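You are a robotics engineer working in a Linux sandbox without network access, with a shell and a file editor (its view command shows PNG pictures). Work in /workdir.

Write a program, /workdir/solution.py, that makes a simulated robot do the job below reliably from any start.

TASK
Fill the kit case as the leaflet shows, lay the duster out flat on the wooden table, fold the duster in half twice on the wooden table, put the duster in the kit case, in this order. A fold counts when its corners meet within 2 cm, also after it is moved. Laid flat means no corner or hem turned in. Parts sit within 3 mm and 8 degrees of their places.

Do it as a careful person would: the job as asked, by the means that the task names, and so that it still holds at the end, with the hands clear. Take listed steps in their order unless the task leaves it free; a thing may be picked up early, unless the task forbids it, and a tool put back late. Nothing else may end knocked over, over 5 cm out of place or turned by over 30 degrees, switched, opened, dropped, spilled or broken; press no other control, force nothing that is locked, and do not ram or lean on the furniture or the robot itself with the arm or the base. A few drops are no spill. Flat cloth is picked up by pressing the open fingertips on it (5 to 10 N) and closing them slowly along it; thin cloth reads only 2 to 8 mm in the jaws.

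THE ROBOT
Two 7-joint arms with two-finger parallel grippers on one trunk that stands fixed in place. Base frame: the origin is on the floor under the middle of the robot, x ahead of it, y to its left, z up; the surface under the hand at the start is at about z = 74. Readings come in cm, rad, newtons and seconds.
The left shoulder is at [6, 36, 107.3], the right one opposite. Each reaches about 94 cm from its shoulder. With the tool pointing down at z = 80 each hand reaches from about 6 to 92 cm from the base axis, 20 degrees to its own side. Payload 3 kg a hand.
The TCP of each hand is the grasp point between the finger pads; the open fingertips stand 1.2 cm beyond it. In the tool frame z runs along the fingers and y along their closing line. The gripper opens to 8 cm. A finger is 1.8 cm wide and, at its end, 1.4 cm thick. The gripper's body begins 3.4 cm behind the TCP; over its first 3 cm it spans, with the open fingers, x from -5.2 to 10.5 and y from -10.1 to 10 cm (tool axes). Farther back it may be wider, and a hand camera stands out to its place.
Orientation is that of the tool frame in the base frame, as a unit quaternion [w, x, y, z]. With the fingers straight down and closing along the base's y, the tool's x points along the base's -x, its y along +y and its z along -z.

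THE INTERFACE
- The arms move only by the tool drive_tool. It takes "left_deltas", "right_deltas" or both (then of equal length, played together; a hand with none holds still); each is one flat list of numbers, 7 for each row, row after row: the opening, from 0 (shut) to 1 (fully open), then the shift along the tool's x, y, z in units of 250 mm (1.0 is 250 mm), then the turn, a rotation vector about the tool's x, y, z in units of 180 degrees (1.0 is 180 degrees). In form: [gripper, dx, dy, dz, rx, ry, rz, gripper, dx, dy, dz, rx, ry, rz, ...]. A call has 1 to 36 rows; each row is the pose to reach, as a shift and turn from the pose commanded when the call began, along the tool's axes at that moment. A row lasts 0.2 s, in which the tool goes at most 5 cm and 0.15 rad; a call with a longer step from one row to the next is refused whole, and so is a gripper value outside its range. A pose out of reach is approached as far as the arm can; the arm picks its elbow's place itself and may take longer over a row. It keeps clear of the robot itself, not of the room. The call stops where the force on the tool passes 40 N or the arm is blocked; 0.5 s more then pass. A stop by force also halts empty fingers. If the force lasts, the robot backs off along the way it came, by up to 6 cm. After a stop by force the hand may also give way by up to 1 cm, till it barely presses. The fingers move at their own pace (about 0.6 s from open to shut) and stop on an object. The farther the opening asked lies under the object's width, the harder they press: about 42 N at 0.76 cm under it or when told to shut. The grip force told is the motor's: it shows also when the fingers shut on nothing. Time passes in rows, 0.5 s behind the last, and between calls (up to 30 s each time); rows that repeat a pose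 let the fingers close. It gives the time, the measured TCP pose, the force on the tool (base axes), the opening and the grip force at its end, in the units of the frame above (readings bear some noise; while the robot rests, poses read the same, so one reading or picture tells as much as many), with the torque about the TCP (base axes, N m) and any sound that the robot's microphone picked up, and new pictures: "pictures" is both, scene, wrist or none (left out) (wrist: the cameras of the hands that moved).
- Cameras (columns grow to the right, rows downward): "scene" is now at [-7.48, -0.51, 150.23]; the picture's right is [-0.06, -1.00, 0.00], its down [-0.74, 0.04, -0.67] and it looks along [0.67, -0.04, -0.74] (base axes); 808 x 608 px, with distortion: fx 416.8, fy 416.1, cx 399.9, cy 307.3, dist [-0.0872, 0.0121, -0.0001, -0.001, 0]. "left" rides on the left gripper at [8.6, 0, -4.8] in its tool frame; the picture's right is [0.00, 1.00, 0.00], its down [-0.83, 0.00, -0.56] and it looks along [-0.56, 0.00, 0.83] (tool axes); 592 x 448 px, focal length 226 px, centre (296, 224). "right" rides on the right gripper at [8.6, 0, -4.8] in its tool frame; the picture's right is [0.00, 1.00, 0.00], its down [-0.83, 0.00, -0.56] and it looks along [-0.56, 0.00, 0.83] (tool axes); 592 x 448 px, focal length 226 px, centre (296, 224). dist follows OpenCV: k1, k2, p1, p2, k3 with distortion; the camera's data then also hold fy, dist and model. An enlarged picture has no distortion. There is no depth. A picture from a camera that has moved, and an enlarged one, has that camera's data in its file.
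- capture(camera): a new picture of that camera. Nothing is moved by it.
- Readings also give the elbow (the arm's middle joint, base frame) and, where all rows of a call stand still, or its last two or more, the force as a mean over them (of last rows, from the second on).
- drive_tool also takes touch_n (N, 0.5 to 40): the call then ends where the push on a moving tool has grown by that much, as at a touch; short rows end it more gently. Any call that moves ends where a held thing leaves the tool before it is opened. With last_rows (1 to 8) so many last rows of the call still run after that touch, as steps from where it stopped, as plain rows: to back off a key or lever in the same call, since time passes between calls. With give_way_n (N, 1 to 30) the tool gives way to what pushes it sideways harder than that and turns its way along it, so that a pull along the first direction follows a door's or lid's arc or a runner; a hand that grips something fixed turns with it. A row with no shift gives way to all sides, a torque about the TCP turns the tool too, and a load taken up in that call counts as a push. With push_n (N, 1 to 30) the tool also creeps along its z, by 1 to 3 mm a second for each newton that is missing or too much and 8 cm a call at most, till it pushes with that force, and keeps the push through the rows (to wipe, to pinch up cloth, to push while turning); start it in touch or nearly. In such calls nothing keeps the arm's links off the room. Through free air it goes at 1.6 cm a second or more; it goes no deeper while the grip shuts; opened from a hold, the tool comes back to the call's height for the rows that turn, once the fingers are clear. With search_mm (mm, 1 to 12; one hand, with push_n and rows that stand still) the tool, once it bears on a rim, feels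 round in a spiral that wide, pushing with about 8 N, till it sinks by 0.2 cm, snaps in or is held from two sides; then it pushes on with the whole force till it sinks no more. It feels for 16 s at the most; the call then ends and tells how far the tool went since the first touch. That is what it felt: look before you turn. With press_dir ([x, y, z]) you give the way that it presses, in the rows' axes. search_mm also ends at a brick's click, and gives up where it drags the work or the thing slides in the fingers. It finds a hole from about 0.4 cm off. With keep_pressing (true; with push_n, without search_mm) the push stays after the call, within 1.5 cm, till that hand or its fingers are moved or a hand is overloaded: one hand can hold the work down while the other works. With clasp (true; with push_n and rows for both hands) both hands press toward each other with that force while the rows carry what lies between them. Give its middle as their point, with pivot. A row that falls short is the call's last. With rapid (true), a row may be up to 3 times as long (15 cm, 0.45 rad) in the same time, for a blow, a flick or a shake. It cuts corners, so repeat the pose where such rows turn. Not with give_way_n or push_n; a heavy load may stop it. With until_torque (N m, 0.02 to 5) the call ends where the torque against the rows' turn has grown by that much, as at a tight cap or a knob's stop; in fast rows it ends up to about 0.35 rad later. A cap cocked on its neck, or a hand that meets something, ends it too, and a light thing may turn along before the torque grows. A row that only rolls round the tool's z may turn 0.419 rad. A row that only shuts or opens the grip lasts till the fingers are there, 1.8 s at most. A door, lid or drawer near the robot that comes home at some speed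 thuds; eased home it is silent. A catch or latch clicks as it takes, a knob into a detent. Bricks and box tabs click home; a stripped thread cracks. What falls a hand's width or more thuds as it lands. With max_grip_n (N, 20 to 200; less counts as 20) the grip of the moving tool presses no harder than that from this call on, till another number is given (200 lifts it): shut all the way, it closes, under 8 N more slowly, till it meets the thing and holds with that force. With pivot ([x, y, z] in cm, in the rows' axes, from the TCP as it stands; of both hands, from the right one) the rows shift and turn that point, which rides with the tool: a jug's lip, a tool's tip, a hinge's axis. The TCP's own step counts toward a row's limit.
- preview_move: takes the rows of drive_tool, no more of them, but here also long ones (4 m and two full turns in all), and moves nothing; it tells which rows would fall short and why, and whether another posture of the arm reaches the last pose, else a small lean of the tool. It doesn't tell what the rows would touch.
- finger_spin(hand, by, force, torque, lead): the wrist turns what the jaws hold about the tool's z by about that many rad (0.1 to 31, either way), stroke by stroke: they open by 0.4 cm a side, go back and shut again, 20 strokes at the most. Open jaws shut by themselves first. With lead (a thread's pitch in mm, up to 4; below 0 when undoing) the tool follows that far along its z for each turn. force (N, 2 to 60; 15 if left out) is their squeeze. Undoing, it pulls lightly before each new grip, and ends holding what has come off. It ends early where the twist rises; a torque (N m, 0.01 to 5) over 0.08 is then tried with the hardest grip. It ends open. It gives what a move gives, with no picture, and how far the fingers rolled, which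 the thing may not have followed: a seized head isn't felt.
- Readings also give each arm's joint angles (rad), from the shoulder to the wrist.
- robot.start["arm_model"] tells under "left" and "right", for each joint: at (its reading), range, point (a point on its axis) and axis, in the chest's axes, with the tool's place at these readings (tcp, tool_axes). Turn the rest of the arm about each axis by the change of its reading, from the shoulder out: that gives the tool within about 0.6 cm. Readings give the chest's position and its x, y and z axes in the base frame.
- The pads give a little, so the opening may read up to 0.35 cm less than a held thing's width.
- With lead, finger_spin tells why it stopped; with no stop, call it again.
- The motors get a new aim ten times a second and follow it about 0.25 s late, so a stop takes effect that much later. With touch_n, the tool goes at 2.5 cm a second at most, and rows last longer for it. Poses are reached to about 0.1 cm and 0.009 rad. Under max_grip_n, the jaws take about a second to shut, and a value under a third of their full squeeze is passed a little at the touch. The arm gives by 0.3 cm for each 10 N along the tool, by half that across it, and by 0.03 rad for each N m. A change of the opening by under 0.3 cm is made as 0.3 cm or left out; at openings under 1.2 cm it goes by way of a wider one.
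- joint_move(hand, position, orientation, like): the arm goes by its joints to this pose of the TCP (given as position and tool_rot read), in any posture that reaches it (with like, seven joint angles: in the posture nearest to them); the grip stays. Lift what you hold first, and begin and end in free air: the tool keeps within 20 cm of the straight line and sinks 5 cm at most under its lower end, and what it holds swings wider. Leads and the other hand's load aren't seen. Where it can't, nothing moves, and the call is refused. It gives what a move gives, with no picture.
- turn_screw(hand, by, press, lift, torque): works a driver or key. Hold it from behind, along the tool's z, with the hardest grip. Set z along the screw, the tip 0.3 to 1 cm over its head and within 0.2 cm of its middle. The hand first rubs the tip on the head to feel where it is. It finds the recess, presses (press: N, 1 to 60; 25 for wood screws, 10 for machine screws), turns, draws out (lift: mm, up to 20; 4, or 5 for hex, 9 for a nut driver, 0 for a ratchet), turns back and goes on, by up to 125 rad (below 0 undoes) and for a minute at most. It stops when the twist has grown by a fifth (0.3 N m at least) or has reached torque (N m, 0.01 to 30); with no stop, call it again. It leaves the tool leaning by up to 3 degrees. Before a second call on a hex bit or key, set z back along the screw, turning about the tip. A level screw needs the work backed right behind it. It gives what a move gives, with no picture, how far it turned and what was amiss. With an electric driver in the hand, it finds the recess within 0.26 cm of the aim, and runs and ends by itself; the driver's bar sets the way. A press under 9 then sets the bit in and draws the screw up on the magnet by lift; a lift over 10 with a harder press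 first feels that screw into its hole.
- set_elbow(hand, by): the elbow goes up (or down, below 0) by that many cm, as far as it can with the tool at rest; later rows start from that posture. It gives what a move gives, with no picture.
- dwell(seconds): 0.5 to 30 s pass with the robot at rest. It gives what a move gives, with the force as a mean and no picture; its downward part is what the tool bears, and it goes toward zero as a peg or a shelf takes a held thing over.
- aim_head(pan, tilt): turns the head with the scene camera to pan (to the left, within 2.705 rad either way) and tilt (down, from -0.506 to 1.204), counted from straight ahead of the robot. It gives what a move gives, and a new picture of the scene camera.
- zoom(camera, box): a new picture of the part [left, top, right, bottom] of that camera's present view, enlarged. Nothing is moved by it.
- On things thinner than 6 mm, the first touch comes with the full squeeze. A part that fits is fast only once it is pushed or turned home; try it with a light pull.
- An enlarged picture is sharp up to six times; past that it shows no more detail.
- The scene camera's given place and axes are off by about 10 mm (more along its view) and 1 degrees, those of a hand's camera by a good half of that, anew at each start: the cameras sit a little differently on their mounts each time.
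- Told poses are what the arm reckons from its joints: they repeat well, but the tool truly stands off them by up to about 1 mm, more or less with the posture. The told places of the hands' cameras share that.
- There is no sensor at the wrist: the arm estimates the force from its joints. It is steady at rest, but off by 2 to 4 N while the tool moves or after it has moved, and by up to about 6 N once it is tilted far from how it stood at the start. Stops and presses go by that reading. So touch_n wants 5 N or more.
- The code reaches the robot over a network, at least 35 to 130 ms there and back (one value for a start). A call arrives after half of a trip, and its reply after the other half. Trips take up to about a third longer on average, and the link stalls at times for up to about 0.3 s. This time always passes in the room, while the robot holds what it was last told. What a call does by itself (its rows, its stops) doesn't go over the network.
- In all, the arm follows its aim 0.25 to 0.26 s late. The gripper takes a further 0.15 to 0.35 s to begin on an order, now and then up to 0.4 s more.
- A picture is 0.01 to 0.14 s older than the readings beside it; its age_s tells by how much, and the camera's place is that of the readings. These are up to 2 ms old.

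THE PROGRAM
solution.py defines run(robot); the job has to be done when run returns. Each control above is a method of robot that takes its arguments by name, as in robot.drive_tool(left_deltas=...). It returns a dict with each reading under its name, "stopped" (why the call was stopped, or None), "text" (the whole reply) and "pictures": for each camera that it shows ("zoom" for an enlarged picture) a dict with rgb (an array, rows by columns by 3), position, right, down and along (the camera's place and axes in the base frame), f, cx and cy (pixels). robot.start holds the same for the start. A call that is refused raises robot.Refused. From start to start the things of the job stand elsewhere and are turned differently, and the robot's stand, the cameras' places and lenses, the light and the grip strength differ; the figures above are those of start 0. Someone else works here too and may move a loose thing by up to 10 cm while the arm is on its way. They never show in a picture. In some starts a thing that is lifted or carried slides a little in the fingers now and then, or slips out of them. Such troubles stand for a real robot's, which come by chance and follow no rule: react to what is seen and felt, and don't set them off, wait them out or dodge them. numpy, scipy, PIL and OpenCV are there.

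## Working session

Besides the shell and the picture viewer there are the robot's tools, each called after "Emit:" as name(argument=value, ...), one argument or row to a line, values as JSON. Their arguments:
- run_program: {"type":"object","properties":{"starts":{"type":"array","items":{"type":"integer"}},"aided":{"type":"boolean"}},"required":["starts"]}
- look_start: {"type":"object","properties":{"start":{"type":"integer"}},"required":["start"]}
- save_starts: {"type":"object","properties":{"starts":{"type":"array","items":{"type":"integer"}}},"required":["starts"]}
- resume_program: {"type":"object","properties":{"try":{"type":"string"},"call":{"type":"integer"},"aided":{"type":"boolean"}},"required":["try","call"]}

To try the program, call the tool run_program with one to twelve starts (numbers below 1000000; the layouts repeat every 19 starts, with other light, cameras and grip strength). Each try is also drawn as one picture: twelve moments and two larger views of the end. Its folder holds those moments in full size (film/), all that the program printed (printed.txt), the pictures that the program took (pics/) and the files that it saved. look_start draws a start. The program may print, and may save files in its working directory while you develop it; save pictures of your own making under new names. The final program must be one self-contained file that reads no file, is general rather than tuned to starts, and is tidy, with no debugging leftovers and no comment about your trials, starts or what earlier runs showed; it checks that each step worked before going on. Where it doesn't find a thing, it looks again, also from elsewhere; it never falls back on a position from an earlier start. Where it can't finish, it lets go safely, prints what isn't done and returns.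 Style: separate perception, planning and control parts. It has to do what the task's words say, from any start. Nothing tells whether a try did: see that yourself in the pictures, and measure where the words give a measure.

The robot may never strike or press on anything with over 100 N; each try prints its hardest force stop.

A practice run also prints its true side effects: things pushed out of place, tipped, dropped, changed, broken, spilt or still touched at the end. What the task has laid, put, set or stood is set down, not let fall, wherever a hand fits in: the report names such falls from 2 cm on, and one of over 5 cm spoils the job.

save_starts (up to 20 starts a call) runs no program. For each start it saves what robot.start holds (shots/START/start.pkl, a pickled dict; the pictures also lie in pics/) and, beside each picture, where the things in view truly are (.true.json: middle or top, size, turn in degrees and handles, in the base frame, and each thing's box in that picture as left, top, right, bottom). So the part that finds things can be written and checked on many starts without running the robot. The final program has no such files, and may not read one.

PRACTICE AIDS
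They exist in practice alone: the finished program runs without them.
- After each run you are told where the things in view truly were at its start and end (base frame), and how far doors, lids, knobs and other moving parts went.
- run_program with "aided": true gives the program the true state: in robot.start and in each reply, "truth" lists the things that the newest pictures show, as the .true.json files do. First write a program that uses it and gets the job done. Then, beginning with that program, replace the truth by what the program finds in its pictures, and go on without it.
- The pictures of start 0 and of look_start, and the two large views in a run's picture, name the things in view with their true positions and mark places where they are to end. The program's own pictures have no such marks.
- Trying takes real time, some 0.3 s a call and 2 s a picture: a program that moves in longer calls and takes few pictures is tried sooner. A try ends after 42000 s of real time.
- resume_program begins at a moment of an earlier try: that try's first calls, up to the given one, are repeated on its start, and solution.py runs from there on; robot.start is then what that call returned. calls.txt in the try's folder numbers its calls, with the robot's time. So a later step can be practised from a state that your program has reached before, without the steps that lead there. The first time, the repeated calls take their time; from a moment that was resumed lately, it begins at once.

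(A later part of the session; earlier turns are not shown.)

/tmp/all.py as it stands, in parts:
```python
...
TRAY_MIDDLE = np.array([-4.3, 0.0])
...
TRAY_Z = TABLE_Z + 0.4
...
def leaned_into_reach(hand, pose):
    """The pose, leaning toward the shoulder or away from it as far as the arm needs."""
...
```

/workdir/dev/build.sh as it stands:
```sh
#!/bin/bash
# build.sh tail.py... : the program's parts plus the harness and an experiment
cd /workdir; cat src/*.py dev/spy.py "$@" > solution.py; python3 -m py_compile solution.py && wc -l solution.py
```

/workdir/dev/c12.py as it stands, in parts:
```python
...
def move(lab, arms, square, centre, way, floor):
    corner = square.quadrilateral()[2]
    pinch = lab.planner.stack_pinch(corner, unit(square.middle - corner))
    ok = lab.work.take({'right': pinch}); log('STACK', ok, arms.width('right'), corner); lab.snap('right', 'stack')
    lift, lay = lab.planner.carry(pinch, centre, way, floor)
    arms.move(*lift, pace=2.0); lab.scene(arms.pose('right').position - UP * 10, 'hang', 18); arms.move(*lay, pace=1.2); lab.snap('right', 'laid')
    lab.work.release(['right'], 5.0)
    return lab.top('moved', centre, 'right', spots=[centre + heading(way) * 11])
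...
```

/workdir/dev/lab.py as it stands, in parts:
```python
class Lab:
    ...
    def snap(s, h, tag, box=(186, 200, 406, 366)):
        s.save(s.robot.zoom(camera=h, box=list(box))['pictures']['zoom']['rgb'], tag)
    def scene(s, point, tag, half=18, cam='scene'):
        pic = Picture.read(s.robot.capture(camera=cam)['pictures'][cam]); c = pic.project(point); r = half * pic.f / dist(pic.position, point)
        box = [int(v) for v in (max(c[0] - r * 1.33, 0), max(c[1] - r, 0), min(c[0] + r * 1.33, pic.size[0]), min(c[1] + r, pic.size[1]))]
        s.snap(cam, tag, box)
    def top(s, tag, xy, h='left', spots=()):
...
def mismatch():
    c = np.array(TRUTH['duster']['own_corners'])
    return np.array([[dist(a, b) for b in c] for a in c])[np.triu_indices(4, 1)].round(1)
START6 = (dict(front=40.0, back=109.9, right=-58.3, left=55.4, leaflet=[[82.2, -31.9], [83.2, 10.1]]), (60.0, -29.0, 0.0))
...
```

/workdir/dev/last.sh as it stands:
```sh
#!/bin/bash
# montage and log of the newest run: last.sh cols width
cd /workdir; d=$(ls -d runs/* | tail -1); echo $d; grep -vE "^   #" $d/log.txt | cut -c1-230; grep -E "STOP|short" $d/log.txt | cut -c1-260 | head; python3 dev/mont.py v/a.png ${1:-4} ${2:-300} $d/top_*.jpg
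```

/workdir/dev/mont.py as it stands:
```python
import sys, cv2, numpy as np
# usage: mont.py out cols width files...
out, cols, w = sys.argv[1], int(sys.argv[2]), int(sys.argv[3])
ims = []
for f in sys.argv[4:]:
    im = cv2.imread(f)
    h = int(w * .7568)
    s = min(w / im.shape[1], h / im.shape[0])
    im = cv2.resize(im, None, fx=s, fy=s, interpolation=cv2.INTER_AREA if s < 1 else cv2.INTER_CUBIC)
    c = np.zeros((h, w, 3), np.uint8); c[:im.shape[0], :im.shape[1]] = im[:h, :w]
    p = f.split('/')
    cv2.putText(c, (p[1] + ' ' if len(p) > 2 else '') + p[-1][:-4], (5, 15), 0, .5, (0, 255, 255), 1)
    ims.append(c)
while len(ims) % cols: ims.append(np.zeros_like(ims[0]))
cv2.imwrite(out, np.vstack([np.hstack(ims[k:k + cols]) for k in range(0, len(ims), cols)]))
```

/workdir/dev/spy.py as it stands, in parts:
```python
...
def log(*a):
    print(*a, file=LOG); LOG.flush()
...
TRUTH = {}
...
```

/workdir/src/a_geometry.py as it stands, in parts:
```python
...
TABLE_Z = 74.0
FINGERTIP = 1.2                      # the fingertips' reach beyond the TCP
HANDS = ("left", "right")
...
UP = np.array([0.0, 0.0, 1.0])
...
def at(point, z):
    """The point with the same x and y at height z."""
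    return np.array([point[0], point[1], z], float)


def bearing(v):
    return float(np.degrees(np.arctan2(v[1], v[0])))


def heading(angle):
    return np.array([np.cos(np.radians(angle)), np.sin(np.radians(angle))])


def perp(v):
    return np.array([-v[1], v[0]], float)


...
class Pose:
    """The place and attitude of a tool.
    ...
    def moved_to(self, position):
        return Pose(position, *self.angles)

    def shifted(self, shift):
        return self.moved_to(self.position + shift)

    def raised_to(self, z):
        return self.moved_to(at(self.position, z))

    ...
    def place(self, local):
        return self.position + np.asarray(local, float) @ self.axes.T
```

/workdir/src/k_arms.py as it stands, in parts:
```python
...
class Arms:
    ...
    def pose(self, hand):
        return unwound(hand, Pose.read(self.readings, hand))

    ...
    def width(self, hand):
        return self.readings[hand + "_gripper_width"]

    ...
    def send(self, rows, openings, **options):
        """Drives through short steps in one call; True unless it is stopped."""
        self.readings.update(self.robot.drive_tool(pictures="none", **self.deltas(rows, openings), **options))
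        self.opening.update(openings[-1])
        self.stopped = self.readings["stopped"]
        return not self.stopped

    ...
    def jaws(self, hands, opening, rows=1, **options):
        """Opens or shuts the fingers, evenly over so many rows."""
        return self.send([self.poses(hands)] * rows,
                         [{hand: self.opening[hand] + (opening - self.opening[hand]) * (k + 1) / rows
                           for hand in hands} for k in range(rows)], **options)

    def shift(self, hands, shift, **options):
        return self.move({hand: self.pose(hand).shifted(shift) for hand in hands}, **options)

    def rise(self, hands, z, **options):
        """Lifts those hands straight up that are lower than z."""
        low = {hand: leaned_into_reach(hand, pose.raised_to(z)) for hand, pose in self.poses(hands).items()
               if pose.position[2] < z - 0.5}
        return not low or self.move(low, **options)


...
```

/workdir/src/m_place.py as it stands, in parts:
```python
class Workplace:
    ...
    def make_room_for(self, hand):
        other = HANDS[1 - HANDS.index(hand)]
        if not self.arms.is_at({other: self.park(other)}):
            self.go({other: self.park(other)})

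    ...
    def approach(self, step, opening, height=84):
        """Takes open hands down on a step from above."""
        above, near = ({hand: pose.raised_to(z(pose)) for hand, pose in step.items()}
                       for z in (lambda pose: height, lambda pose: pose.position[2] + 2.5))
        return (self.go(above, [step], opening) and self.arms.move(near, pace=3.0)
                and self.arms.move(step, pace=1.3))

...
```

```bash
cd /workdir && dev/last.sh 4 330
```

```text
runs/041_start6
BITE [2.11 1.89 2.67 2.39]
STACK 0.38 [48.34 10.54 75.25] None
SHUT call 12 [[48.2, 10.8, 75.4], [48.1, 10.7, 74.1], [47.5, 11.3, 76.0], [48.2, 10.7, 75.1]] [1.3 1.  0.3 2.1 1.  1.3] 77.2 [8.0, 0.38]
HANG call 14 [[59.1, -3.1, 99.9], [59.6, -3.7, 98.8], [58.3, -2.4, 99.8], [59.2, -3.2, 99.7]] [1.3 1.1 0.2 2.1 1.1 1.2] 102.7 [8.0, 0.38]
LOW call 18 [[49.7, 6.4, 79.1], [49.9, 6.0, 77.8], [48.8, 7.1, 79.3], [49.7, 6.3, 78.8]] [1.4 1.2 0.3 2.2 1.1 1.3] 81.4 [8.0, 0.38]
OPEN call 22 [[49.2, 6.8, 74.3], [49.6, 3.9, 74.1], [49.2, 7.3, 74.2], [49.1, 6.1, 74.3]] [2.9 0.5 0.7 3.4 2.3 1.2] 78.5 [8.0, 8.0]
TOP moved [[49.2, 6.8, 74.3], [49.6, 3.9, 74.1], [49.2, 7.3, 74.2], [49.1, 6.1, 74.3]] [2.9 0.5 0.7 3.4 2.3 1.2] 78.5
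BITE [3.03 0.69 3.38 2.6 ]
STACK 0.54 [50.84  5.5  75.23] None
SHUT call 43 [[49.2, 7.0, 74.9], [51.2, 5.0, 74.1], [47.8, 6.8, 75.7], [49.5, 6.6, 74.8]] [2.9 1.6 0.5 4.2 2.4 1.9] 79.2 [8.0, 0.54]
HANG call 45 [[58.0, -2.0, 98.5], [60.0, -4.1, 99.4], [56.4, -1.4, 98.9], [58.2, -2.4, 98.7]] [3.  1.8 0.5 4.5 2.6 2.1] 104.4 [8.0, 0.54]
LOW call 49 [[47.7, 8.1, 76.5], [49.9, 5.9, 76.6], [46.2, 8.3, 77.2], [48.0, 7.7, 76.5]] [3.1 1.7 0.5 4.5 2.6 2. ] 81.5 [8.0, 0.54]
OPEN call 53 [[46.2, 7.9, 74.1], [51.5, 5.1, 74.5], [45.8, 8.5, 74.1], [46.0, 7.1, 74.2]] [6.  0.7 0.8 6.6 5.9 1.4] 79.3 [8.0, 7.97]
TOP moved [[46.2, 7.9, 74.1], [51.5, 5.1, 74.5], [45.8, 8.6, 74.1], [46.0, 7.2, 74.2]] [6.  0.8 0.7 6.7 5.9 1.4] 79.3
   #8 t=355.7 r7 {'touch_n': 5} r [48.44 10.53 75.22] a=[-45   0   0] F=[0 0 1] w=8.0 e=-2 STOP in row 6 (right hand): the force on the tool changed by as much as was asked; the commanded pose now l
   #39 t=384.5 r6 {'touch_n': 5} r [50.92  5.54 75.24] a=[-45   0   0] F=[-1  1  1] w=8.0 e=4 STOP in row 4 (right hand): the force on the tool changed by as much as was asked; the commanded pose now l
```

View /workdir/v/a.png

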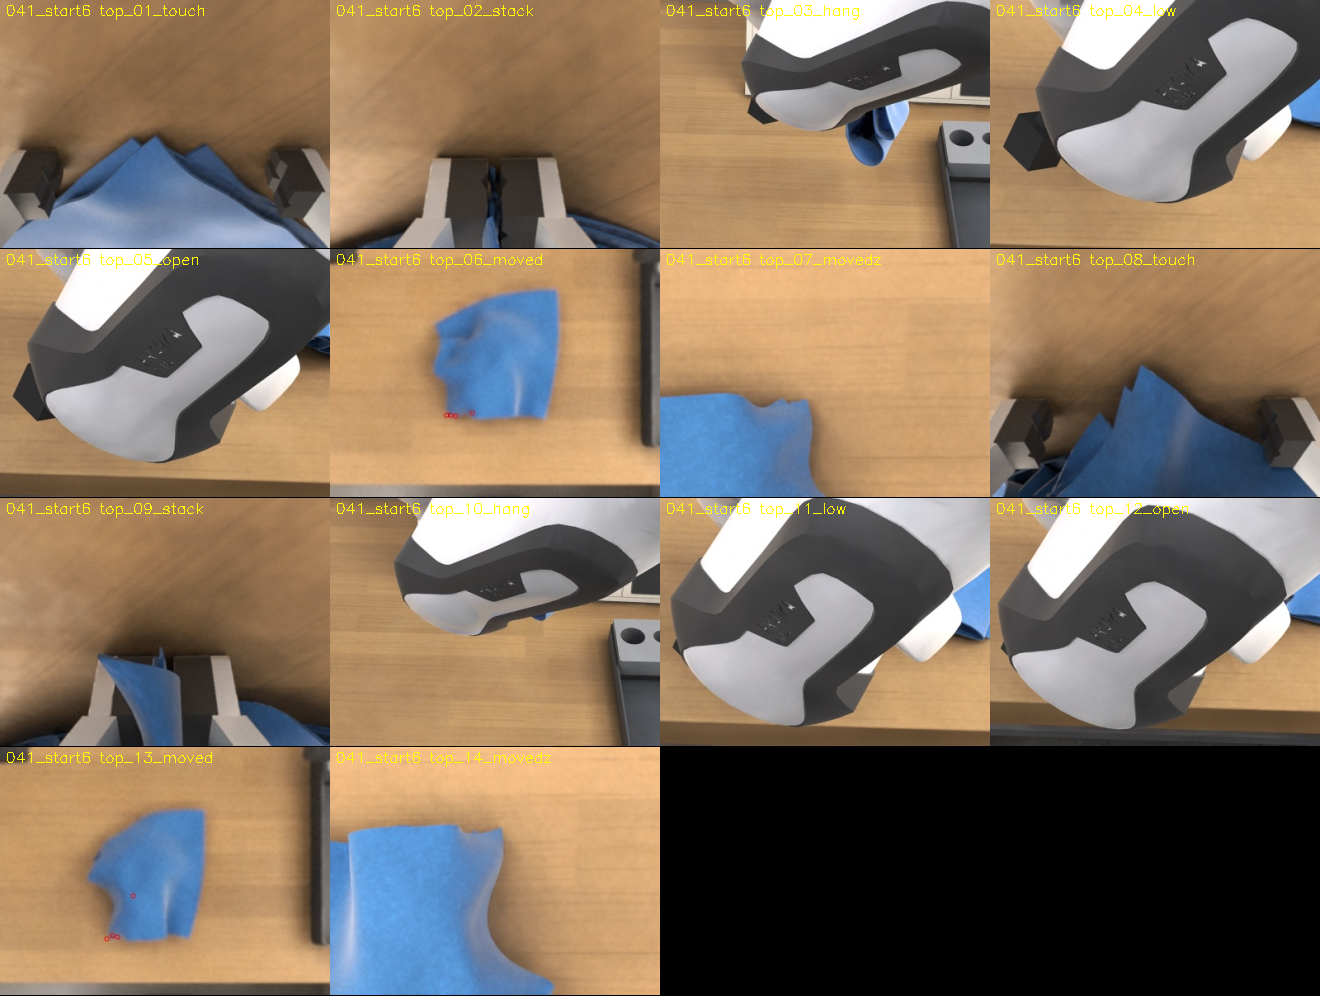

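```bash
cd /workdir
cat > dev/c16.py <<'EOF'
SETUP = START6
R = ['right']
def truth(lab, tag):
    lab.robot.capture(camera='scene'); log(tag, 'call', lab.robot.n, TRUTH['duster']['own_corners'], mismatch(), TRUTH['duster']['top_z'], [lab.arms.width(h) for h in HANDS])
def experiment(lab, arms):
    p = arms.pose('right'); u = heading(-45)
    arms.jaws(R, 7.0, 3); truth(lab, 'OPEN0'); lab.snap('right', 'open', (146, 170, 446, 395))
    arms.jaws(R, 0.0, 4); truth(lab, 'SHUT')
    T = lab.place.case.place(TRAY_MIDDLE)[:2]; d = heading(-135)
    arms.move({'right': Pose(p.position + at(u * 3, 10), -45, -15)}, {'right': Pose(p.position + at(u * 13, 24), -45, -35)}, pace=2.0)
    P = lambda s, z, pitch: {'right': leaned_into_reach('right', Pose(at(T + d * s, TRAY_Z + z), 45, pitch))}
    arms.move(P(-7, 26, -35), pace=2.0); truth(lab, 'HANG')
    arms.move(P(-7, 21.5, -35), P(-2, 16.5, -28), P(4, 10, -15), P(10.6, 3.6, 0), P(9.6, 1.5, 10), pace=1.2); truth(lab, 'LOW')
    arms.jaws(R, 4.5, 3); truth(lab, 'OPEN'); lab.snap('right', 'open', (146, 170, 446, 395))
    arms.rise(R, 84, pace=2.0); lab.snap('right', 'up', (146, 100, 446, 325))
    lab.top('tray', T, 'right', spots=[T + d * 11])
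    c = np.array(TRUTH['duster']['own_corners']); site = c[:, :2].mean(0) - d * 0.9
    arms.move({'right': Pose(at(site, 84), 45)}, opening=0.0)
    for z in (2.6, 2.0, 1.6):
        arms.move({'right': Pose(at(site, TRAY_Z + z + 0.3), 45)}, pace=1.0); truth(lab, 'PRESS')
        arms.move({'right': Pose(at(site, 81), 45)}, pace=1.5); truth(lab, 'AFTER')
    lab.top('tray', T, 'right', spots=[T + d * 11])
EOF
dev/build.sh dev/lab.py dev/c16.py
```

```text
1590 solution.py
```

Emit:
resume_program(
  try="041_start6",
  call=220,
  aided=true,
)

```text
start 6: the program ran to its end; ended at 402 s after 39 calls; force stops 0; side effects: none; picture: runs/042_start6/film.png
truly, at the start (base frame, cm): contact fluid bottle middle [81.4, -53.9, 78.3], turned -150.0 degrees; swab tube middle [53.0, -52.8, 78.3], turned 63.0 degrees; polish tin middle [65.0, -51.5, 76.8], turned -90.0 degrees; dust brush middle [59.9, -44.9, 77.8], turned -106.0 degrees; cleaning cartridge middle [81.2, -42.0, 77.3], turned 61.0 degrees; duster middle [69.0, 32.7, 76.3], its own corners [[65.5, 28.8, 74.4], [56.9, 30.0, 74.6], [72.0, 30.8, 79.5], [80.8, 29.2, 74.1]], 22% lying open; wooden table top [75.0, -1.5, 74.0], turned 90.0 degrees; kit case top [55.7, -29.0, 74.4], turned 90.0 degrees; kit case middle [60.0, -29.0, 76.0], turned -90.0 degrees; leaflet middle [92.5, -11.2, 87.3], turned -92.0 degrees
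truly, at the end (base frame, cm): contact fluid bottle middle [81.4, -53.9, 78.3], turned -150.0 degrees; swab tube middle [53.0, -52.8, 78.3], turned 63.0 degrees; polish tin middle [65.0, -51.5, 76.8], turned -90.0 degrees; dust brush middle [59.9, -44.9, 77.8], turned -106.0 degrees; cleaning cartridge middle [81.2, -42.0, 77.3], turned 61.0 degrees; duster middle [55.0, -29.2, 75.5], its own corners [[47.8, -36.5, 74.5], [49.1, -33.1, 74.5], [47.7, -37.8, 74.6], [48.1, -37.5, 74.5]], 23% lying open; wooden table top [75.0, -1.5, 74.0], turned 90.0 degrees; kit case top [55.7, -29.0, 74.4], turned 90.0 degrees; kit case middle [60.0, -29.0, 76.0], turned -90.0 degrees
```

```bash
cd /workdir && dev/last.sh 4 330; sed -n 205,224p runs/041_start6/calls.txt | cut -c1-120
```

```text
runs/042_start6
OPEN0 call 2 [[47.4, 11.0, 75.5], [48.0, 11.0, 74.1], [46.9, 11.5, 76.1], [46.9, 10.8, 75.3]] [1.5 0.9 0.6 2.3 1.6 1.1] 76.6 [8.0, 6.94]
SHUT call 5 [[48.1, 10.9, 75.4], [48.1, 10.8, 74.1], [47.3, 11.4, 75.8], [48.0, 10.9, 75.1]] [1.3 1.  0.3 2.  1.  1.1] 77.0 [8.0, 0.42]
HANG call 8 [[60.2, -24.3, 100.5], [60.9, -23.7, 100.0], [59.8, -24.9, 100.1], [60.5, -24.1, 100.1]] [1.  0.8 0.5 1.6 0.6 1.1] 103.1 [8.0, 0.38]
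LOW call 10 [[48.4, -36.0, 76.3], [49.2, -33.0, 74.5], [48.0, -36.7, 76.5], [48.5, -36.1, 75.8]] [3.6 0.8 0.5 4.4 3.4 1. ] 78.3 [8.0, 0.38]
OPEN call 12 [[48.0, -36.8, 75.1], [49.1, -33.0, 74.5], [47.8, -37.3, 76.1], [48.6, -36.7, 74.9]] [4.  1.1 0.6 4.8 3.8 1.6] 78.4 [8.0, 4.48]
TOP tray [[48.0, -36.8, 75.1], [49.1, -33.0, 74.5], [47.8, -37.3, 76.1], [48.6, -36.7, 74.9]] [4.  1.1 0.6 4.8 3.8 1.6] 78.4
PRESS call 24 [[47.8, -36.4, 74.5], [49.1, -33.0, 74.5], [47.7, -37.3, 74.7], [48.7, -37.1, 74.5]] [3.6 0.9 1.1 4.5 4.1 1. ] 78.0 [8.0, 0.0]
AFTER call 26 [[47.8, -36.5, 74.8], [49.1, -33.0, 74.5], [47.8, -37.3, 74.9], [48.7, -37.0, 74.5]] [3.7 0.8 1.1 4.5 4.  1. ] 78.1 [8.0, 0.0]
PRESS call 28 [[47.8, -36.4, 74.5], [49.1, -33.0, 74.5], [47.6, -37.6, 74.7], [48.5, -37.4, 74.5]] [3.6 1.2 1.2 4.8 4.4 0.9] 77.8 [8.0, 0.0]
AFTER call 30 [[47.8, -36.5, 74.5], [49.0, -33.0, 74.5], [47.7, -37.5, 74.7], [48.4, -37.3, 74.5]] [3.7 1.  1.  4.7 4.3 0.8] 77.9 [8.0, 0.0]
PRESS call 32 [[47.8, -36.5, 74.5], [49.1, -33.1, 74.5], [47.7, -37.7, 75.4], [48.1, -37.5, 74.6]] [3.6 1.5 1.  4.9 4.5 0.9] 77.7 [8.0, 0.0]
AFTER call 34 [[47.8, -36.5, 74.5], [49.1, -33.1, 74.5], [47.7, -37.8, 74.6], [48.1, -37.5, 74.5]] [3.6 1.3 1.  4.9 4.5 0.5] 77.8 [8.0, 0.0]
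TOP tray [[47.8, -36.5, 74.5], [49.1, -33.1, 74.5], [47.7, -37.8, 74.6], [48.1, -37.5, 74.5]] [3.6 1.3 1.  4.9 4.5 0.5] 77.8
205 345.3 s drive_tool
206 345.4 s capture
207 345.5 s zoom
208 345.6 s zoom
209 345.9 s capture
210 346.0 s preview_move
211 348.7 s drive_tool
212 348.8 s preview_move
213 351.7 s drive_tool
214 352.7 s drive_tool
215 353.9 s drive_tool
216 355.7 s drive_tool
217 355.8 s zoom
218 359.3 s drive_tool
219 359.4 s zoom
220 359.5 s capture
221 363.5 s drive_tool
222 363.5 s capture
223 363.6 s capture
224 363.7 s zoom
```

View /workdir/v/a.png

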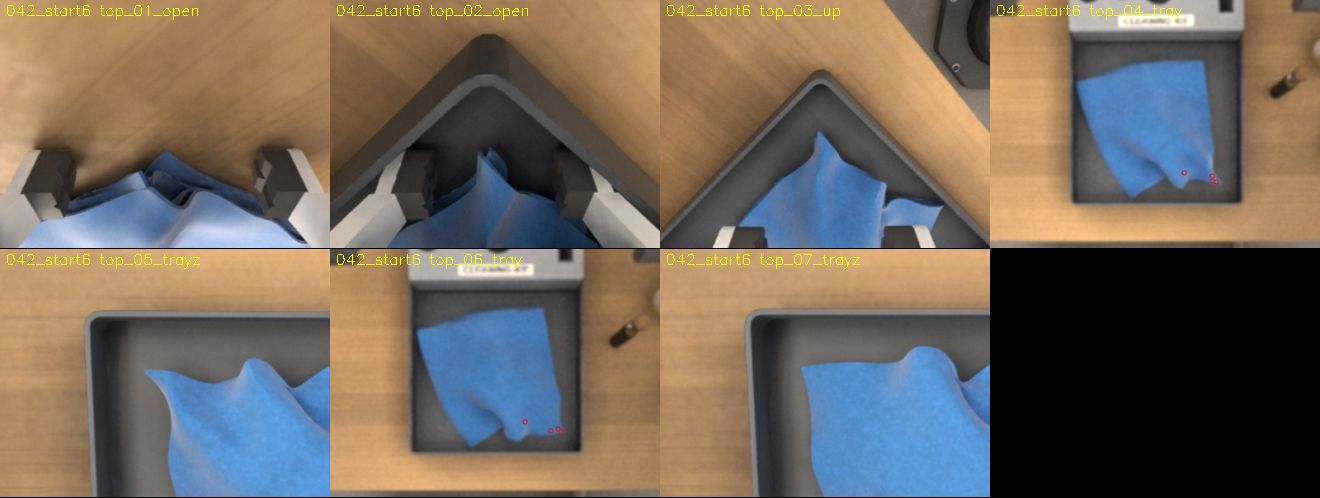

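```bash
cd /workdir
cat > dev/c17.py <<'EOF'
SETUP = START6
R = ['right']
def truth(lab, tag):
    lab.robot.capture(camera='scene'); log(tag, 'call', lab.robot.n, TRUTH['duster']['own_corners'], mismatch(), TRUTH['duster']['top_z'], [lab.arms.width(h) for h in HANDS])
    return np.array(TRUTH['duster']['own_corners'])
def grab(lab, arms, inward, width):
    c = truth(lab, 'BEFORE')[:, :2]
    a, b = c @ inward, c @ perp(inward)
    hi, lo = (b - a).max(), (b + a).min()
    s = (width - hi + lo) / 2
    site = inward * (s - 0.9) + perp(inward) * (hi + lo) / 2; log('BITE', s - a)
    pose = Pose(at(site, 75.5), bearing(inward))
    arms.move({'right': pose.shifted(UP * 3)}, opening=8.0); arms.move({'right': pose}, pace=1.3)
    arms.move({'right': pose.shifted(-UP * .8)}, pace=0.12, touch_n=5); lab.snap('right', 'touch', (146, 170, 446, 395))
    arms.jaws(R, 0.0, 4, max_grip_n=200); log('STACK', arms.width('right'), arms.pose('right').position, arms.stopped); lab.snap('right', 'stack'); truth(lab, 'SHUT')
    return pose
def press(lab, arms, floor, back, low):
    p = arms.pose('right'); u = at(heading(p.yaw), 0)
    arms.move({'right': p.raised_to(floor + 6.5)}, pace=2); lab.snap('right', 'up', (146, 100, 446, 325))
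    for b in back:
        q = p.shifted(u * b)
        arms.move({'right': q.raised_to(floor + 6.5)}, opening=0.0)
        arms.move({'right': q.raised_to(floor + 1.2 + low)}, pace=1.0); truth(lab, 'PRESS')
        arms.move({'right': q.raised_to(floor + 6.5)}, pace=1.5); truth(lab, 'AFTER')
    lab.snap('right', 'pressed', (146, 100, 446, 325))
def experiment(lab, arms):
    u = heading(-45)
    arms.jaws(R, 7.0, 3); truth(lab, 'OPEN0')
    press(lab, arms, TABLE_Z, [0.5], 0.9)
    p = grab(lab, arms, u, 7.7)
    T = lab.place.case.place(TRAY_MIDDLE)[:2]; d = heading(-135)
    arms.move({'right': Pose(p.position + at(u * 3, 10), -45, -15)}, {'right': Pose(p.position + at(u * 13, 24), -45, -35)}, pace=2.0)
    P = lambda s, z, pitch: {'right': leaned_into_reach('right', Pose(at(T + d * s, TRAY_Z + z), 45, pitch))}
    arms.move(P(-7, 26, -35), pace=2.0); truth(lab, 'HANG')
    arms.move(P(-7, 21, -35), P(-2, 16, -28), P(3.5, 9.5, -15), P(9.4, 3.0, 0), P(9.4, 1.5, 5), pace=1.2); truth(lab, 'LOW')
    arms.jaws(R, 4.5, 3); truth(lab, 'OPEN'); lab.snap('right', 'open', (146, 170, 446, 395))
    press(lab, arms, TRAY_Z, [0.0, 1.5], 1.0)
    lab.top('tray', T, 'right', spots=[T + d * 11])
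EOF
dev/build.sh dev/lab.py dev/c17.py
```

```text
1606 solution.py
```

Emit:
resume_program(
  try="041_start6",
  call=220,
  aided=true,
)

```text
start 6: the program ran to its end; ended at 405 s after 45 calls; force stops 0; side effects: none; picture: runs/043_start6/film.png
truly, at the start (base frame, cm): contact fluid bottle middle [81.4, -53.9, 78.3], turned -150.0 degrees; swab tube middle [53.0, -52.8, 78.3], turned 63.0 degrees; polish tin middle [65.0, -51.5, 76.8], turned -90.0 degrees; dust brush middle [59.9, -44.9, 77.8], turned -106.0 degrees; cleaning cartridge middle [81.2, -42.0, 77.3], turned 61.0 degrees; duster middle [69.0, 32.7, 76.3], its own corners [[65.5, 28.8, 74.4], [56.9, 30.0, 74.6], [72.0, 30.8, 79.5], [80.8, 29.2, 74.1]], 22% lying open; wooden table top [75.0, -1.5, 74.0], turned 90.0 degrees; kit case top [55.7, -29.0, 74.4], turned 90.0 degrees; kit case middle [60.0, -29.0, 76.0], turned -90.0 degrees; leaflet middle [92.5, -11.2, 87.3], turned -92.0 degrees
truly, at the end (base frame, cm): contact fluid bottle middle [81.4, -53.9, 78.3], turned -150.0 degrees; swab tube middle [53.0, -52.8, 78.3], turned 63.0 degrees; polish tin middle [65.0, -51.5, 76.8], turned -90.0 degrees; dust brush middle [59.9, -44.9, 77.8], turned -106.0 degrees; cleaning cartridge middle [81.2, -42.0, 77.3], turned 61.0 degrees; duster middle [54.4, -29.6, 75.8], its own corners [[48.7, -37.6, 74.5], [48.7, -33.9, 74.5], [47.7, -38.2, 74.8], [48.6, -38.3, 74.6]], 21% lying open; wooden table top [75.0, -1.5, 74.0], turned 90.0 degrees; kit case top [55.7, -29.0, 74.4], turned 90.0 degrees; kit case middle [60.0, -29.0, 76.0], turned -90.0 degrees
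```

```bash
cd /workdir && dev/last.sh 4 330
```

```text
runs/043_start6
OPEN0 call 2 [[47.4, 11.0, 75.5], [48.0, 11.0, 74.1], [46.9, 11.4, 76.1], [46.9, 10.8, 75.3]] [1.5 0.9 0.6 2.3 1.6 1. ] 76.6 [8.0, 6.98]
PRESS call 7 [[46.8, 10.8, 74.3], [48.2, 11.4, 74.1], [46.8, 11.4, 74.8], [46.3, 10.7, 74.4]] [1.5 0.8 0.5 1.6 2.  0.9] 75.7 [8.0, 0.0]
AFTER call 9 [[46.8, 10.9, 74.7], [48.1, 11.4, 74.1], [46.7, 11.5, 75.2], [46.4, 10.8, 74.7]] [1.5 0.8 0.4 1.8 1.9 0.9] 75.7 [8.0, 0.0]
BEFORE call 11 [[46.8, 10.9, 74.7], [48.1, 11.4, 74.1], [46.7, 11.5, 75.2], [46.4, 10.8, 74.7]] [1.5 0.8 0.4 1.8 1.9 0.9] 75.7 [8.0, 0.0]
BITE [3.14 2.58 3.64 3.36]
STACK 0.48 [48.43  9.47 75.28] None
SHUT call 18 [[47.5, 10.4, 75.4], [48.0, 9.8, 74.2], [46.9, 10.7, 77.2], [47.6, 10.2, 75.2]] [1.4 1.9 0.3 3.3 1.1 2.2] 77.7 [8.0, 0.48]
HANG call 21 [[59.9, -24.9, 100.0], [60.9, -23.1, 98.9], [58.9, -25.9, 101.5], [60.4, -24.6, 99.8]] [2.3 2.1 0.6 4.3 1.8 2.6] 103.2 [8.0, 0.42]
LOW call 23 [[48.1, -36.5, 76.2], [48.4, -34.2, 74.5], [48.4, -37.1, 78.1], [48.5, -36.4, 75.8]] [2.9 2.  0.6 4.6 2.6 2.4] 79.5 [8.0, 0.42]
OPEN call 25 [[48.8, -37.3, 74.6], [49.0, -33.9, 74.5], [48.3, -38.0, 75.3], [49.0, -37.4, 74.6]] [3.4 1.1 0.2 4.2 3.5 1.2] 79.0 [8.0, 4.54]
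PRESS call 31 [[48.7, -37.3, 74.5], [48.7, -33.7, 74.5], [47.6, -37.9, 75.1], [48.5, -38.0, 74.7]] [3.6 1.4 0.8 4.4 4.3 1. ] 78.6 [8.0, 0.0]
AFTER call 33 [[48.7, -37.5, 74.5], [48.8, -33.8, 74.5], [47.8, -38.1, 74.5], [48.7, -38.1, 74.5]] [3.7 1.1 0.6 4.4 4.3 0.9] 78.6 [8.0, 0.0]
PRESS call 36 [[48.7, -37.5, 74.5], [48.7, -33.8, 74.5], [47.8, -38.2, 75.4], [48.6, -38.3, 74.7]] [3.7 1.5 0.8 4.6 4.5 1.1] 78.4 [8.0, 0.0]
AFTER call 38 [[48.7, -37.6, 74.5], [48.7, -33.9, 74.5], [47.7, -38.2, 74.8], [48.6, -38.3, 74.6]] [3.7 1.2 0.7 4.4 4.4 0.9] 78.5 [8.0, 0.0]
TOP tray [[48.7, -37.6, 74.5], [48.7, -33.9, 74.5], [47.7, -38.2, 74.8], [48.6, -38.3, 74.6]] [3.7 1.2 0.7 4.4 4.4 0.9] 78.5
   #14 t=371.3 r8 {'touch_n': 5} r [48.42  9.46 75.23] a=[-45   0   0] F=[-2  1  3] w=8.0 e=-1 STOP in row 6 (right hand): the force on the tool changed by as much as was asked; the commanded pose now l
```

View /workdir/v/a.png

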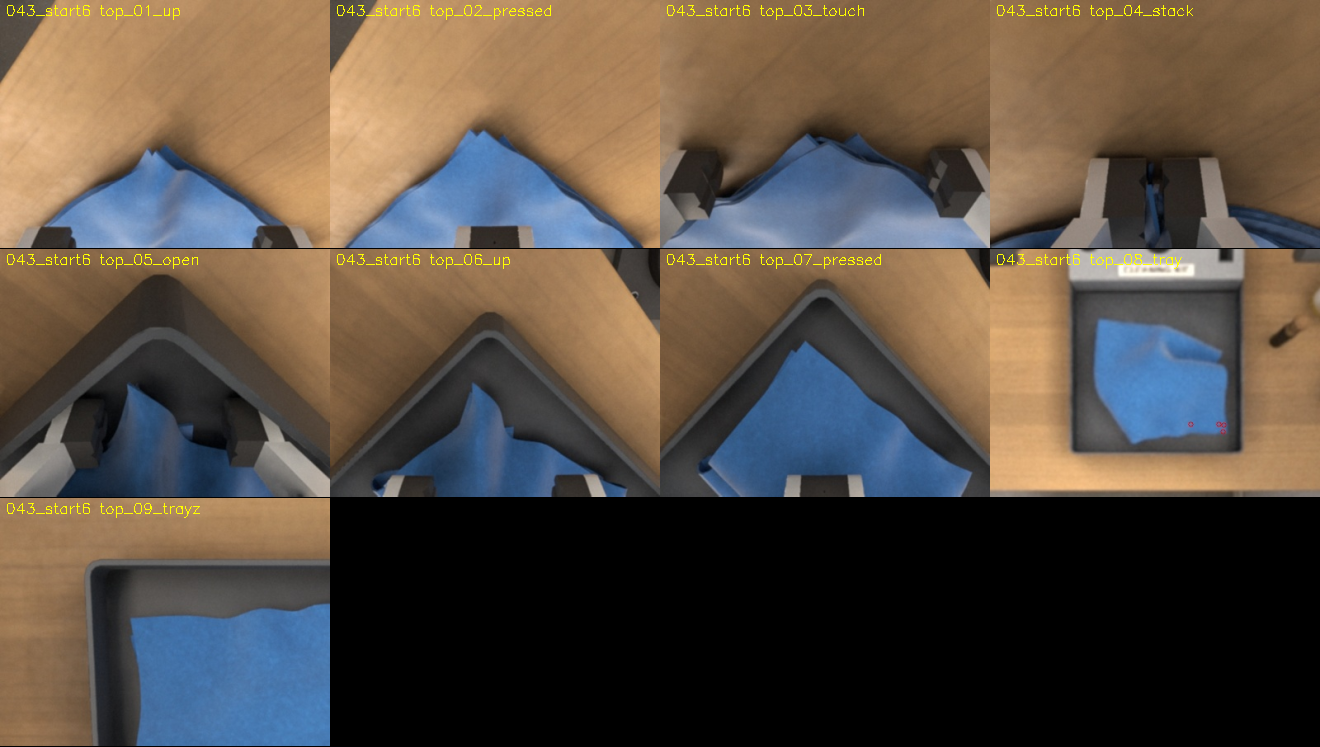

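```bash
cd /workdir
cat > dev/c18.py <<'EOF'
SETUP = START6
R = ['right']
def edge_pose(site, yaw, pitch, z):
    p = Pose((0, 0, 0), yaw, pitch); e = p.place([-0.9 * np.sign(pitch), 0, FINGERTIP])
    return p.moved_to(at(site, TABLE_Z + z) - e)
def truth(lab, tag):
    lab.robot.capture(camera='scene'); log(tag, 'call', lab.robot.n, TRUTH['duster']['own_corners'], mismatch(), TRUTH['duster']['top_z'], lab.arms.width('right'), lab.arms.pose('right').position)
    return np.array(TRUTH['duster']['own_corners'])
def press(arms, openings, push):
    p = arms.pose('right'); rows = [{'right': p.shifted(p.axes[:, 1] * .03 * (k % 2))} for k in range(len(openings))]
    return arms.send(rows, [{'right': w} for w in openings], push_n=push, max_grip_n=30, press_dir=(p.axes.T @ -UP).tolist())
def cycle(lab, arms, site, yaw, o, push):
    pose = edge_pose(site, yaw, -18, 0.9)
    lab.place.approach({'right': pose}, o); lab.snap('right', 'before', (146, 170, 446, 395))
    press(arms, [o] * 4 + [o * s for s in (.85, .7, .55, .4, .2, 0, 0)], push); truth(lab, 'SHUT'); lab.snap('right', 'shut', (146, 170, 446, 395))
    p = arms.pose('right'); u = at(heading(yaw), 0)
    arms.move({'right': p.shifted(u * 1.5 + UP * 7)}, pace=1.5); truth(lab, 'LIFT')
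    arms.move({'right': p.shifted(UP * .6)}, pace=1.5)
    press(arms, [0] * 4 + [o * s for s in (.2, .4, .6, .8, 1, 1)], push * .7); truth(lab, 'SPREAD')
    arms.shift(R, UP * 4, pace=2); truth(lab, 'AFTER'); lab.snap('right', 'after', (146, 130, 446, 355))
def experiment(lab, arms):
    lab.place.make_room_for('right')
    u = heading(-45); c = truth(lab, 'BEFORE')[:, :2]; a, b = c @ u, c @ perp(u)
    hi, lo = (b - a).min(), (b + a).max(); o = 6.0
    s = (o + 2.0 - hi + lo) / 2
    cycle(lab, arms, u * s + perp(u) * (hi + lo) / 2, -45, o, 10)
    c = truth(lab, 'BEFORE')[:, :2]; o = 7.0
    cycle(lab, arms, np.array([c[:, 0].max() + .5, c[:, 1].min() - o / 2 - 1.2]), 0, o, 10)
EOF
dev/build.sh dev/lab.py dev/c18.py
```

```text
1596 solution.py
```

Emit:
resume_program(
  try="037_start6",
  call=208,
  aided=true,
)

```text
start 6: the program ran to its end; ended at 384 s after 37 calls; force stops 0; side effects: none; picture: runs/044_start6/film.png
truly, at the start (base frame, cm): contact fluid bottle middle [81.4, -53.9, 78.3], turned -150.0 degrees; swab tube middle [53.0, -52.8, 78.3], turned 63.0 degrees; polish tin middle [65.0, -51.5, 76.8], turned -90.0 degrees; dust brush middle [59.9, -44.9, 77.8], turned -106.0 degrees; cleaning cartridge middle [81.2, -42.0, 77.3], turned 61.0 degrees; duster middle [69.0, 32.7, 76.3], its own corners [[65.5, 28.8, 74.4], [56.9, 30.0, 74.6], [72.0, 30.8, 79.5], [80.8, 29.2, 74.1]], 22% lying open; wooden table top [75.0, -1.5, 74.0], turned 90.0 degrees; kit case top [55.7, -29.0, 74.4], turned 90.0 degrees; kit case middle [60.0, -29.0, 76.0], turned -90.0 degrees; leaflet middle [92.5, -11.2, 87.3], turned -92.0 degrees
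truly, at the end (base frame, cm): contact fluid bottle middle [81.4, -53.9, 78.3], turned -150.0 degrees; swab tube middle [53.0, -52.8, 78.3], turned 63.0 degrees; polish tin middle [65.0, -51.5, 76.8], turned -90.0 degrees; dust brush middle [59.9, -44.9, 77.8], turned -106.0 degrees; cleaning cartridge middle [81.2, -42.0, 77.3], turned 61.0 degrees; duster middle [53.9, 3.5, 74.6], its own corners [[46.9, 5.8, 74.3], [47.4, 12.2, 74.9], [46.0, 10.3, 74.1], [45.8, 8.9, 74.1]], 25% lying open; wooden table top [75.0, -1.5, 74.0], turned 90.0 degrees; kit case top [55.7, -29.0, 74.4], turned 90.0 degrees; kit case middle [60.0, -29.0, 76.0], turned -90.0 degrees
```

```bash
cd /workdir && dev/last.sh 3 400
```

```text
runs/044_start6
BEFORE call 3 [[47.5, 11.3, 74.2], [48.8, 12.3, 74.1], [47.0, 11.6, 74.3], [46.6, 10.8, 74.1]] [1.6 0.6 1.  1.9 2.7 0.9] 75.9 8.0 [ 40.11 -35.05 107.95]
SHUT call 10 [[48.3, 11.9, 75.7], [49.1, 12.5, 75.0], [48.5, 11.1, 77.9], [47.7, 11.6, 75.5]] [1.2 2.3 0.7 3.3 1.7 2.6] 78.2 0.35 [51.97  7.76 75.86]
LIFT call 13 [[47.6, 11.9, 75.4], [48.5, 12.7, 74.3], [49.5, 10.0, 84.6], [48.7, 10.6, 81.7]] [ 1.6  9.6  6.5 10.7  7.7  3.1] 84.8 0.35 [52.98  6.64 82.36]
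SPREAD call 16 [[46.9, 11.3, 74.9], [48.2, 12.3, 74.1], [47.3, 11.7, 75.7], [46.6, 11.0, 74.9]] [1.8 1.  0.4 1.9 2.2 1.3] 76.2 5.95 [52.07  7.85 75.88]
AFTER call 18 [[46.8, 11.3, 74.7], [48.2, 12.3, 74.1], [47.0, 11.9, 74.9], [46.0, 10.8, 74.5]] [1.8 0.7 1.  1.5 2.7 1.5] 75.8 6.02 [51.99  7.74 79.55]
BEFORE call 20 [[46.8, 11.3, 74.7], [48.2, 12.3, 74.1], [47.0, 11.9, 74.9], [46.0, 10.8, 74.5]] [1.8 0.7 1.  1.5 2.7 1.5] 75.8 6.02 [51.99  7.74 79.55]
SHUT call 28 [[46.6, 9.5, 74.2], [47.9, 10.6, 74.1], [46.9, 9.3, 74.8], [46.0, 8.7, 74.5]] [1.7 0.7 1.  1.8 2.7 1.1] 77.2 0.48 [49.22  6.31 75.89]
LIFT call 31 [[47.9, 6.4, 77.5], [47.8, 12.3, 74.7], [47.7, 8.2, 79.7], [47.5, 7.2, 78.7]] [6.5 2.8 1.5 6.5 6.5 1.4] 83.4 0.48 [50.65  6.15 82.37]
SPREAD call 34 [[47.0, 5.8, 74.3], [47.6, 12.4, 74.6], [46.4, 10.4, 74.1], [46.1, 8.8, 74.1]] [6.6 4.6 3.1 2.4 3.9 1.6] 76.8 6.98 [49.2   6.51 75.83]
AFTER call 36 [[46.9, 5.8, 74.3], [47.4, 12.2, 74.9], [46.0, 10.3, 74.1], [45.8, 8.9, 74.1]] [6.4 4.6 3.3 2.5 3.8 1.4] 76.7 6.98 [49.26  6.34 79.54]
```

View /workdir/v/a.png

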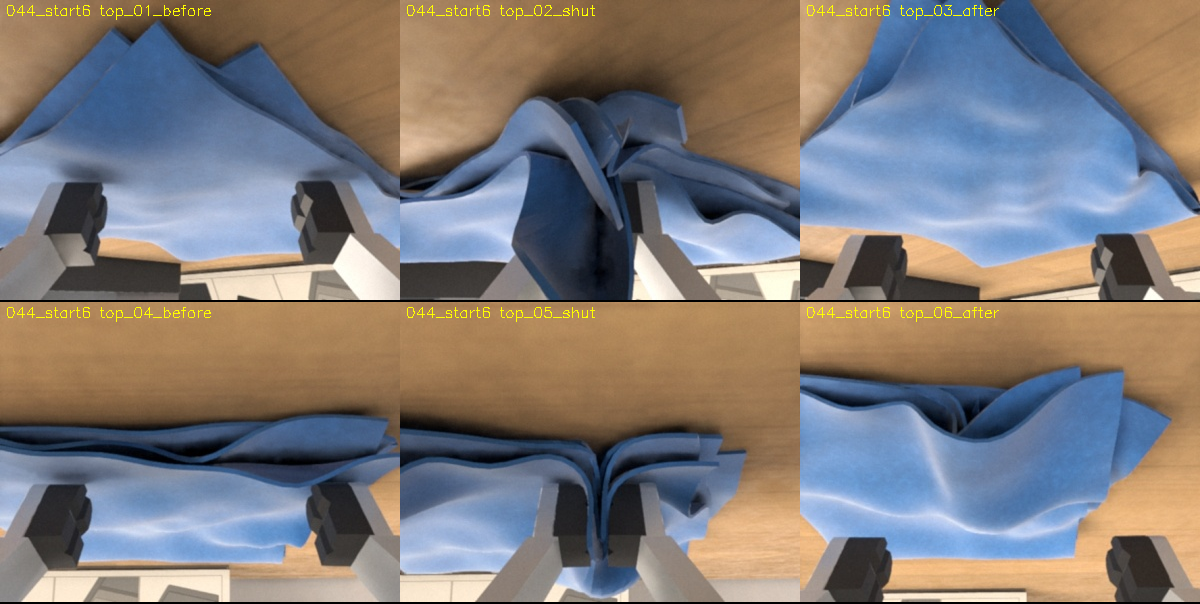

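```bash
cd /workdir
cat > dev/c19.py <<'EOF'
SETUP = START6
R = ['right']
def truth(lab, tag):
    lab.robot.capture(camera='scene'); log(tag, 'call', lab.robot.n, TRUTH['duster']['own_corners'], mismatch(), TRUTH['duster']['top_z'], lab.arms.width('right'), lab.arms.pose('right').position)
    return np.array(TRUTH['duster']['own_corners'])
def press(lab, arms, floor, back, low):
    p = arms.pose('right'); u = at(heading(p.yaw), 0)
    arms.move({'right': p.raised_to(floor + 6.5)}, pace=2); lab.snap('right', 'up', (146, 100, 446, 325))
    for b in back:
        q = p.shifted(u * b)
        arms.move({'right': q.raised_to(floor + 6.5)}, opening=0.0)
        arms.move({'right': q.raised_to(floor + 1.2 + low)}, pace=1.0); truth(lab, 'PRESS')
        arms.move({'right': q.raised_to(floor + 6.5)}, pace=1.5); truth(lab, 'AFTER')
    lab.snap('right', 'pressed', (146, 100, 446, 325))
def experiment(lab, arms):
    u = heading(-45); p = arms.pose('right'); truth(lab, 'SHUT')
    T = lab.place.case.place(TRAY_MIDDLE)[:2]; d = heading(-135)
    arms.move({'right': Pose(p.position + at(u * 2, 6), -45, 25)}, pace=1.5); truth(lab, 'LIFT')
    arms.move({'right': Pose(p.position + at(u * 7, 14), -45, 45)}, {'right': Pose(p.position + at(u * 15, 25), -45, 55)}, pace=2.0); truth(lab, 'HANG')
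    lab.scene(arms.pose('right').position - UP * 10, 'hang', 18)
    P = lambda s, z, pitch: {'right': leaned_into_reach('right', Pose(at(T + d * s, TRAY_Z + z), 45, pitch))}
    arms.move(P(-9, 26, 50), pace=2.0); truth(lab, 'OVER'); lab.scene(arms.pose('right').position - UP * 10, 'hang', 18)
    arms.move(P(-9, 21, 50), P(-3, 16, 45), pace=1.2); lab.scene(at(T, 80), 'mid', 16)
    arms.move(P(3.5, 9.5, 30), P(9.4, 3.0, 10), P(9.4, 1.5, 3), pace=1.2); truth(lab, 'LOW')
    arms.jaws(R, 4.5, 3); truth(lab, 'OPEN'); lab.snap('right', 'open', (146, 170, 446, 395))
    press(lab, arms, TRAY_Z, [0.0], 1.0)
    lab.top('tray', T, 'right', spots=[T + d * 11])
EOF
dev/build.sh dev/lab.py dev/c19.py; sed -n 234,241p runs/043_start6/calls.txt
```

```text
1595 solution.py
234 371.3 s drive_tool
235 371.3 s zoom
236 374.7 s drive_tool
237 374.8 s zoom
238 374.9 s capture
239 378.4 s drive_tool
240 382.2 s drive_tool
241 382.3 s capture
```

Emit:
resume_program(
  try="043_start6",
  call=238,
  aided=true,
)

```text
start 6: the program ran to its end; ended at 409 s after 33 calls; force stops 0; side effects: none; picture: runs/045_start6/film.png
truly, at the start (base frame, cm): contact fluid bottle middle [81.4, -53.9, 78.3], turned -150.0 degrees; swab tube middle [53.0, -52.8, 78.3], turned 63.0 degrees; polish tin middle [65.0, -51.5, 76.8], turned -90.0 degrees; dust brush middle [59.9, -44.9, 77.8], turned -106.0 degrees; cleaning cartridge middle [81.2, -42.0, 77.3], turned 61.0 degrees; duster middle [69.0, 32.7, 76.3], its own corners [[65.5, 28.8, 74.4], [56.9, 30.0, 74.6], [72.0, 30.8, 79.5], [80.8, 29.2, 74.1]], 22% lying open; wooden table top [75.0, -1.5, 74.0], turned 90.0 degrees; kit case top [55.7, -29.0, 74.4], turned 90.0 degrees; kit case middle [60.0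, -29.0, 76.0], turned -90.0 degrees; leaflet middle [92.5, -11.2, 87.3], turned -92.0 degrees
truly, at the end (base frame, cm): contact fluid bottle middle [81.4, -53.9, 78.3], turned -150.0 degrees; swab tube middle [53.0, -52.8, 78.3], turned 63.0 degrees; polish tin middle [65.0, -51.5, 76.8], turned -90.0 degrees; dust brush middle [59.9, -44.9, 77.8], turned -106.0 degrees; cleaning cartridge middle [81.2, -42.0, 77.3], turned 61.0 degrees; duster middle [55.9, -29.7, 75.4], its own corners [[48.2, -37.2, 74.6], [47.7, -34.5, 74.5], [48.1, -37.6, 75.0], [48.9, -37.9, 74.5]], 24% lying open; wooden table top [75.0, -1.5, 74.0], turned 90.0 degrees; kit case top [55.7, -29.0, 74.4], turned 90.0 degrees; kit case middle [60.0, -29.0, 76.0], turned -90.0 degrees
```

```bash
cd /workdir && dev/last.sh 4 330
```

```text
runs/045_start6
SHUT call 1 [[47.5, 10.4, 75.4], [48.0, 9.8, 74.2], [46.9, 10.7, 77.2], [47.6, 10.2, 75.2]] [1.4 1.9 0.3 3.3 1.1 2.2] 77.7 0.48 [48.44  9.49 75.26]
LIFT call 3 [[49.1, 8.8, 82.0], [49.2, 9.1, 79.7], [49.3, 8.5, 83.9], [49.0, 8.6, 81.6]] [2.3 1.9 0.5 4.2 2.  2.3] 83.9 0.58 [49.89  7.98 81.29]
HANG call 5 [[58.6, -0.6, 101.3], [57.9, 0.6, 99.3], [59.5, -1.5, 102.8], [58.4, -0.6, 101.0]] [2.4 2.  0.4 4.4 2.1 2.3] 102.8 0.58 [ 59.06  -1.01 100.19]
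OVER call 9 [[61.5, -23.2, 101.4], [60.2, -23.6, 99.4], [61.9, -22.0, 103.1], [61.6, -23.3, 101.2]] [2.4 2.1 0.2 4.4 2.3 2.3] 103.1 0.54 [ 62.01 -22.73 100.35]
LOW call 16 [[48.2, -36.5, 76.1], [48.3, -35.4, 74.5], [47.4, -36.6, 78.0], [48.4, -36.5, 76.0]] [1.9 2.1 0.2 3.8 1.9 2.2] 78.3 0.54 [ 49.05 -35.66  75.99]
OPEN call 18 [[48.1, -37.2, 75.1], [47.4, -34.1, 74.5], [48.4, -37.7, 76.5], [48.7, -37.4, 75.4]] [3.2 1.5 0.7 4.2 3.7 1.2] 77.9 4.45 [ 49.04 -35.67  75.86]
PRESS call 24 [[48.3, -37.1, 74.5], [47.6, -34.5, 74.5], [48.1, -37.5, 74.9], [48.8, -38.1, 74.5]] [2.7 0.6 1.1 3.1 3.8 1. ] 77.4 0.0 [ 49.02 -35.63  76.66]
AFTER call 26 [[48.2, -37.2, 74.6], [47.7, -34.5, 74.5], [48.1, -37.6, 75.0], [48.9, -37.9, 74.5]] [2.7 0.6 1.  3.2 3.6 1. ] 77.4 0.0 [ 49.05 -35.69  80.85]
TOP tray [[48.2, -37.2, 74.6], [47.7, -34.5, 74.5], [48.1, -37.6, 75.0], [48.9, -37.9, 74.5]] [2.7 0.6 1.  3.2 3.6 1. ] 77.4
```

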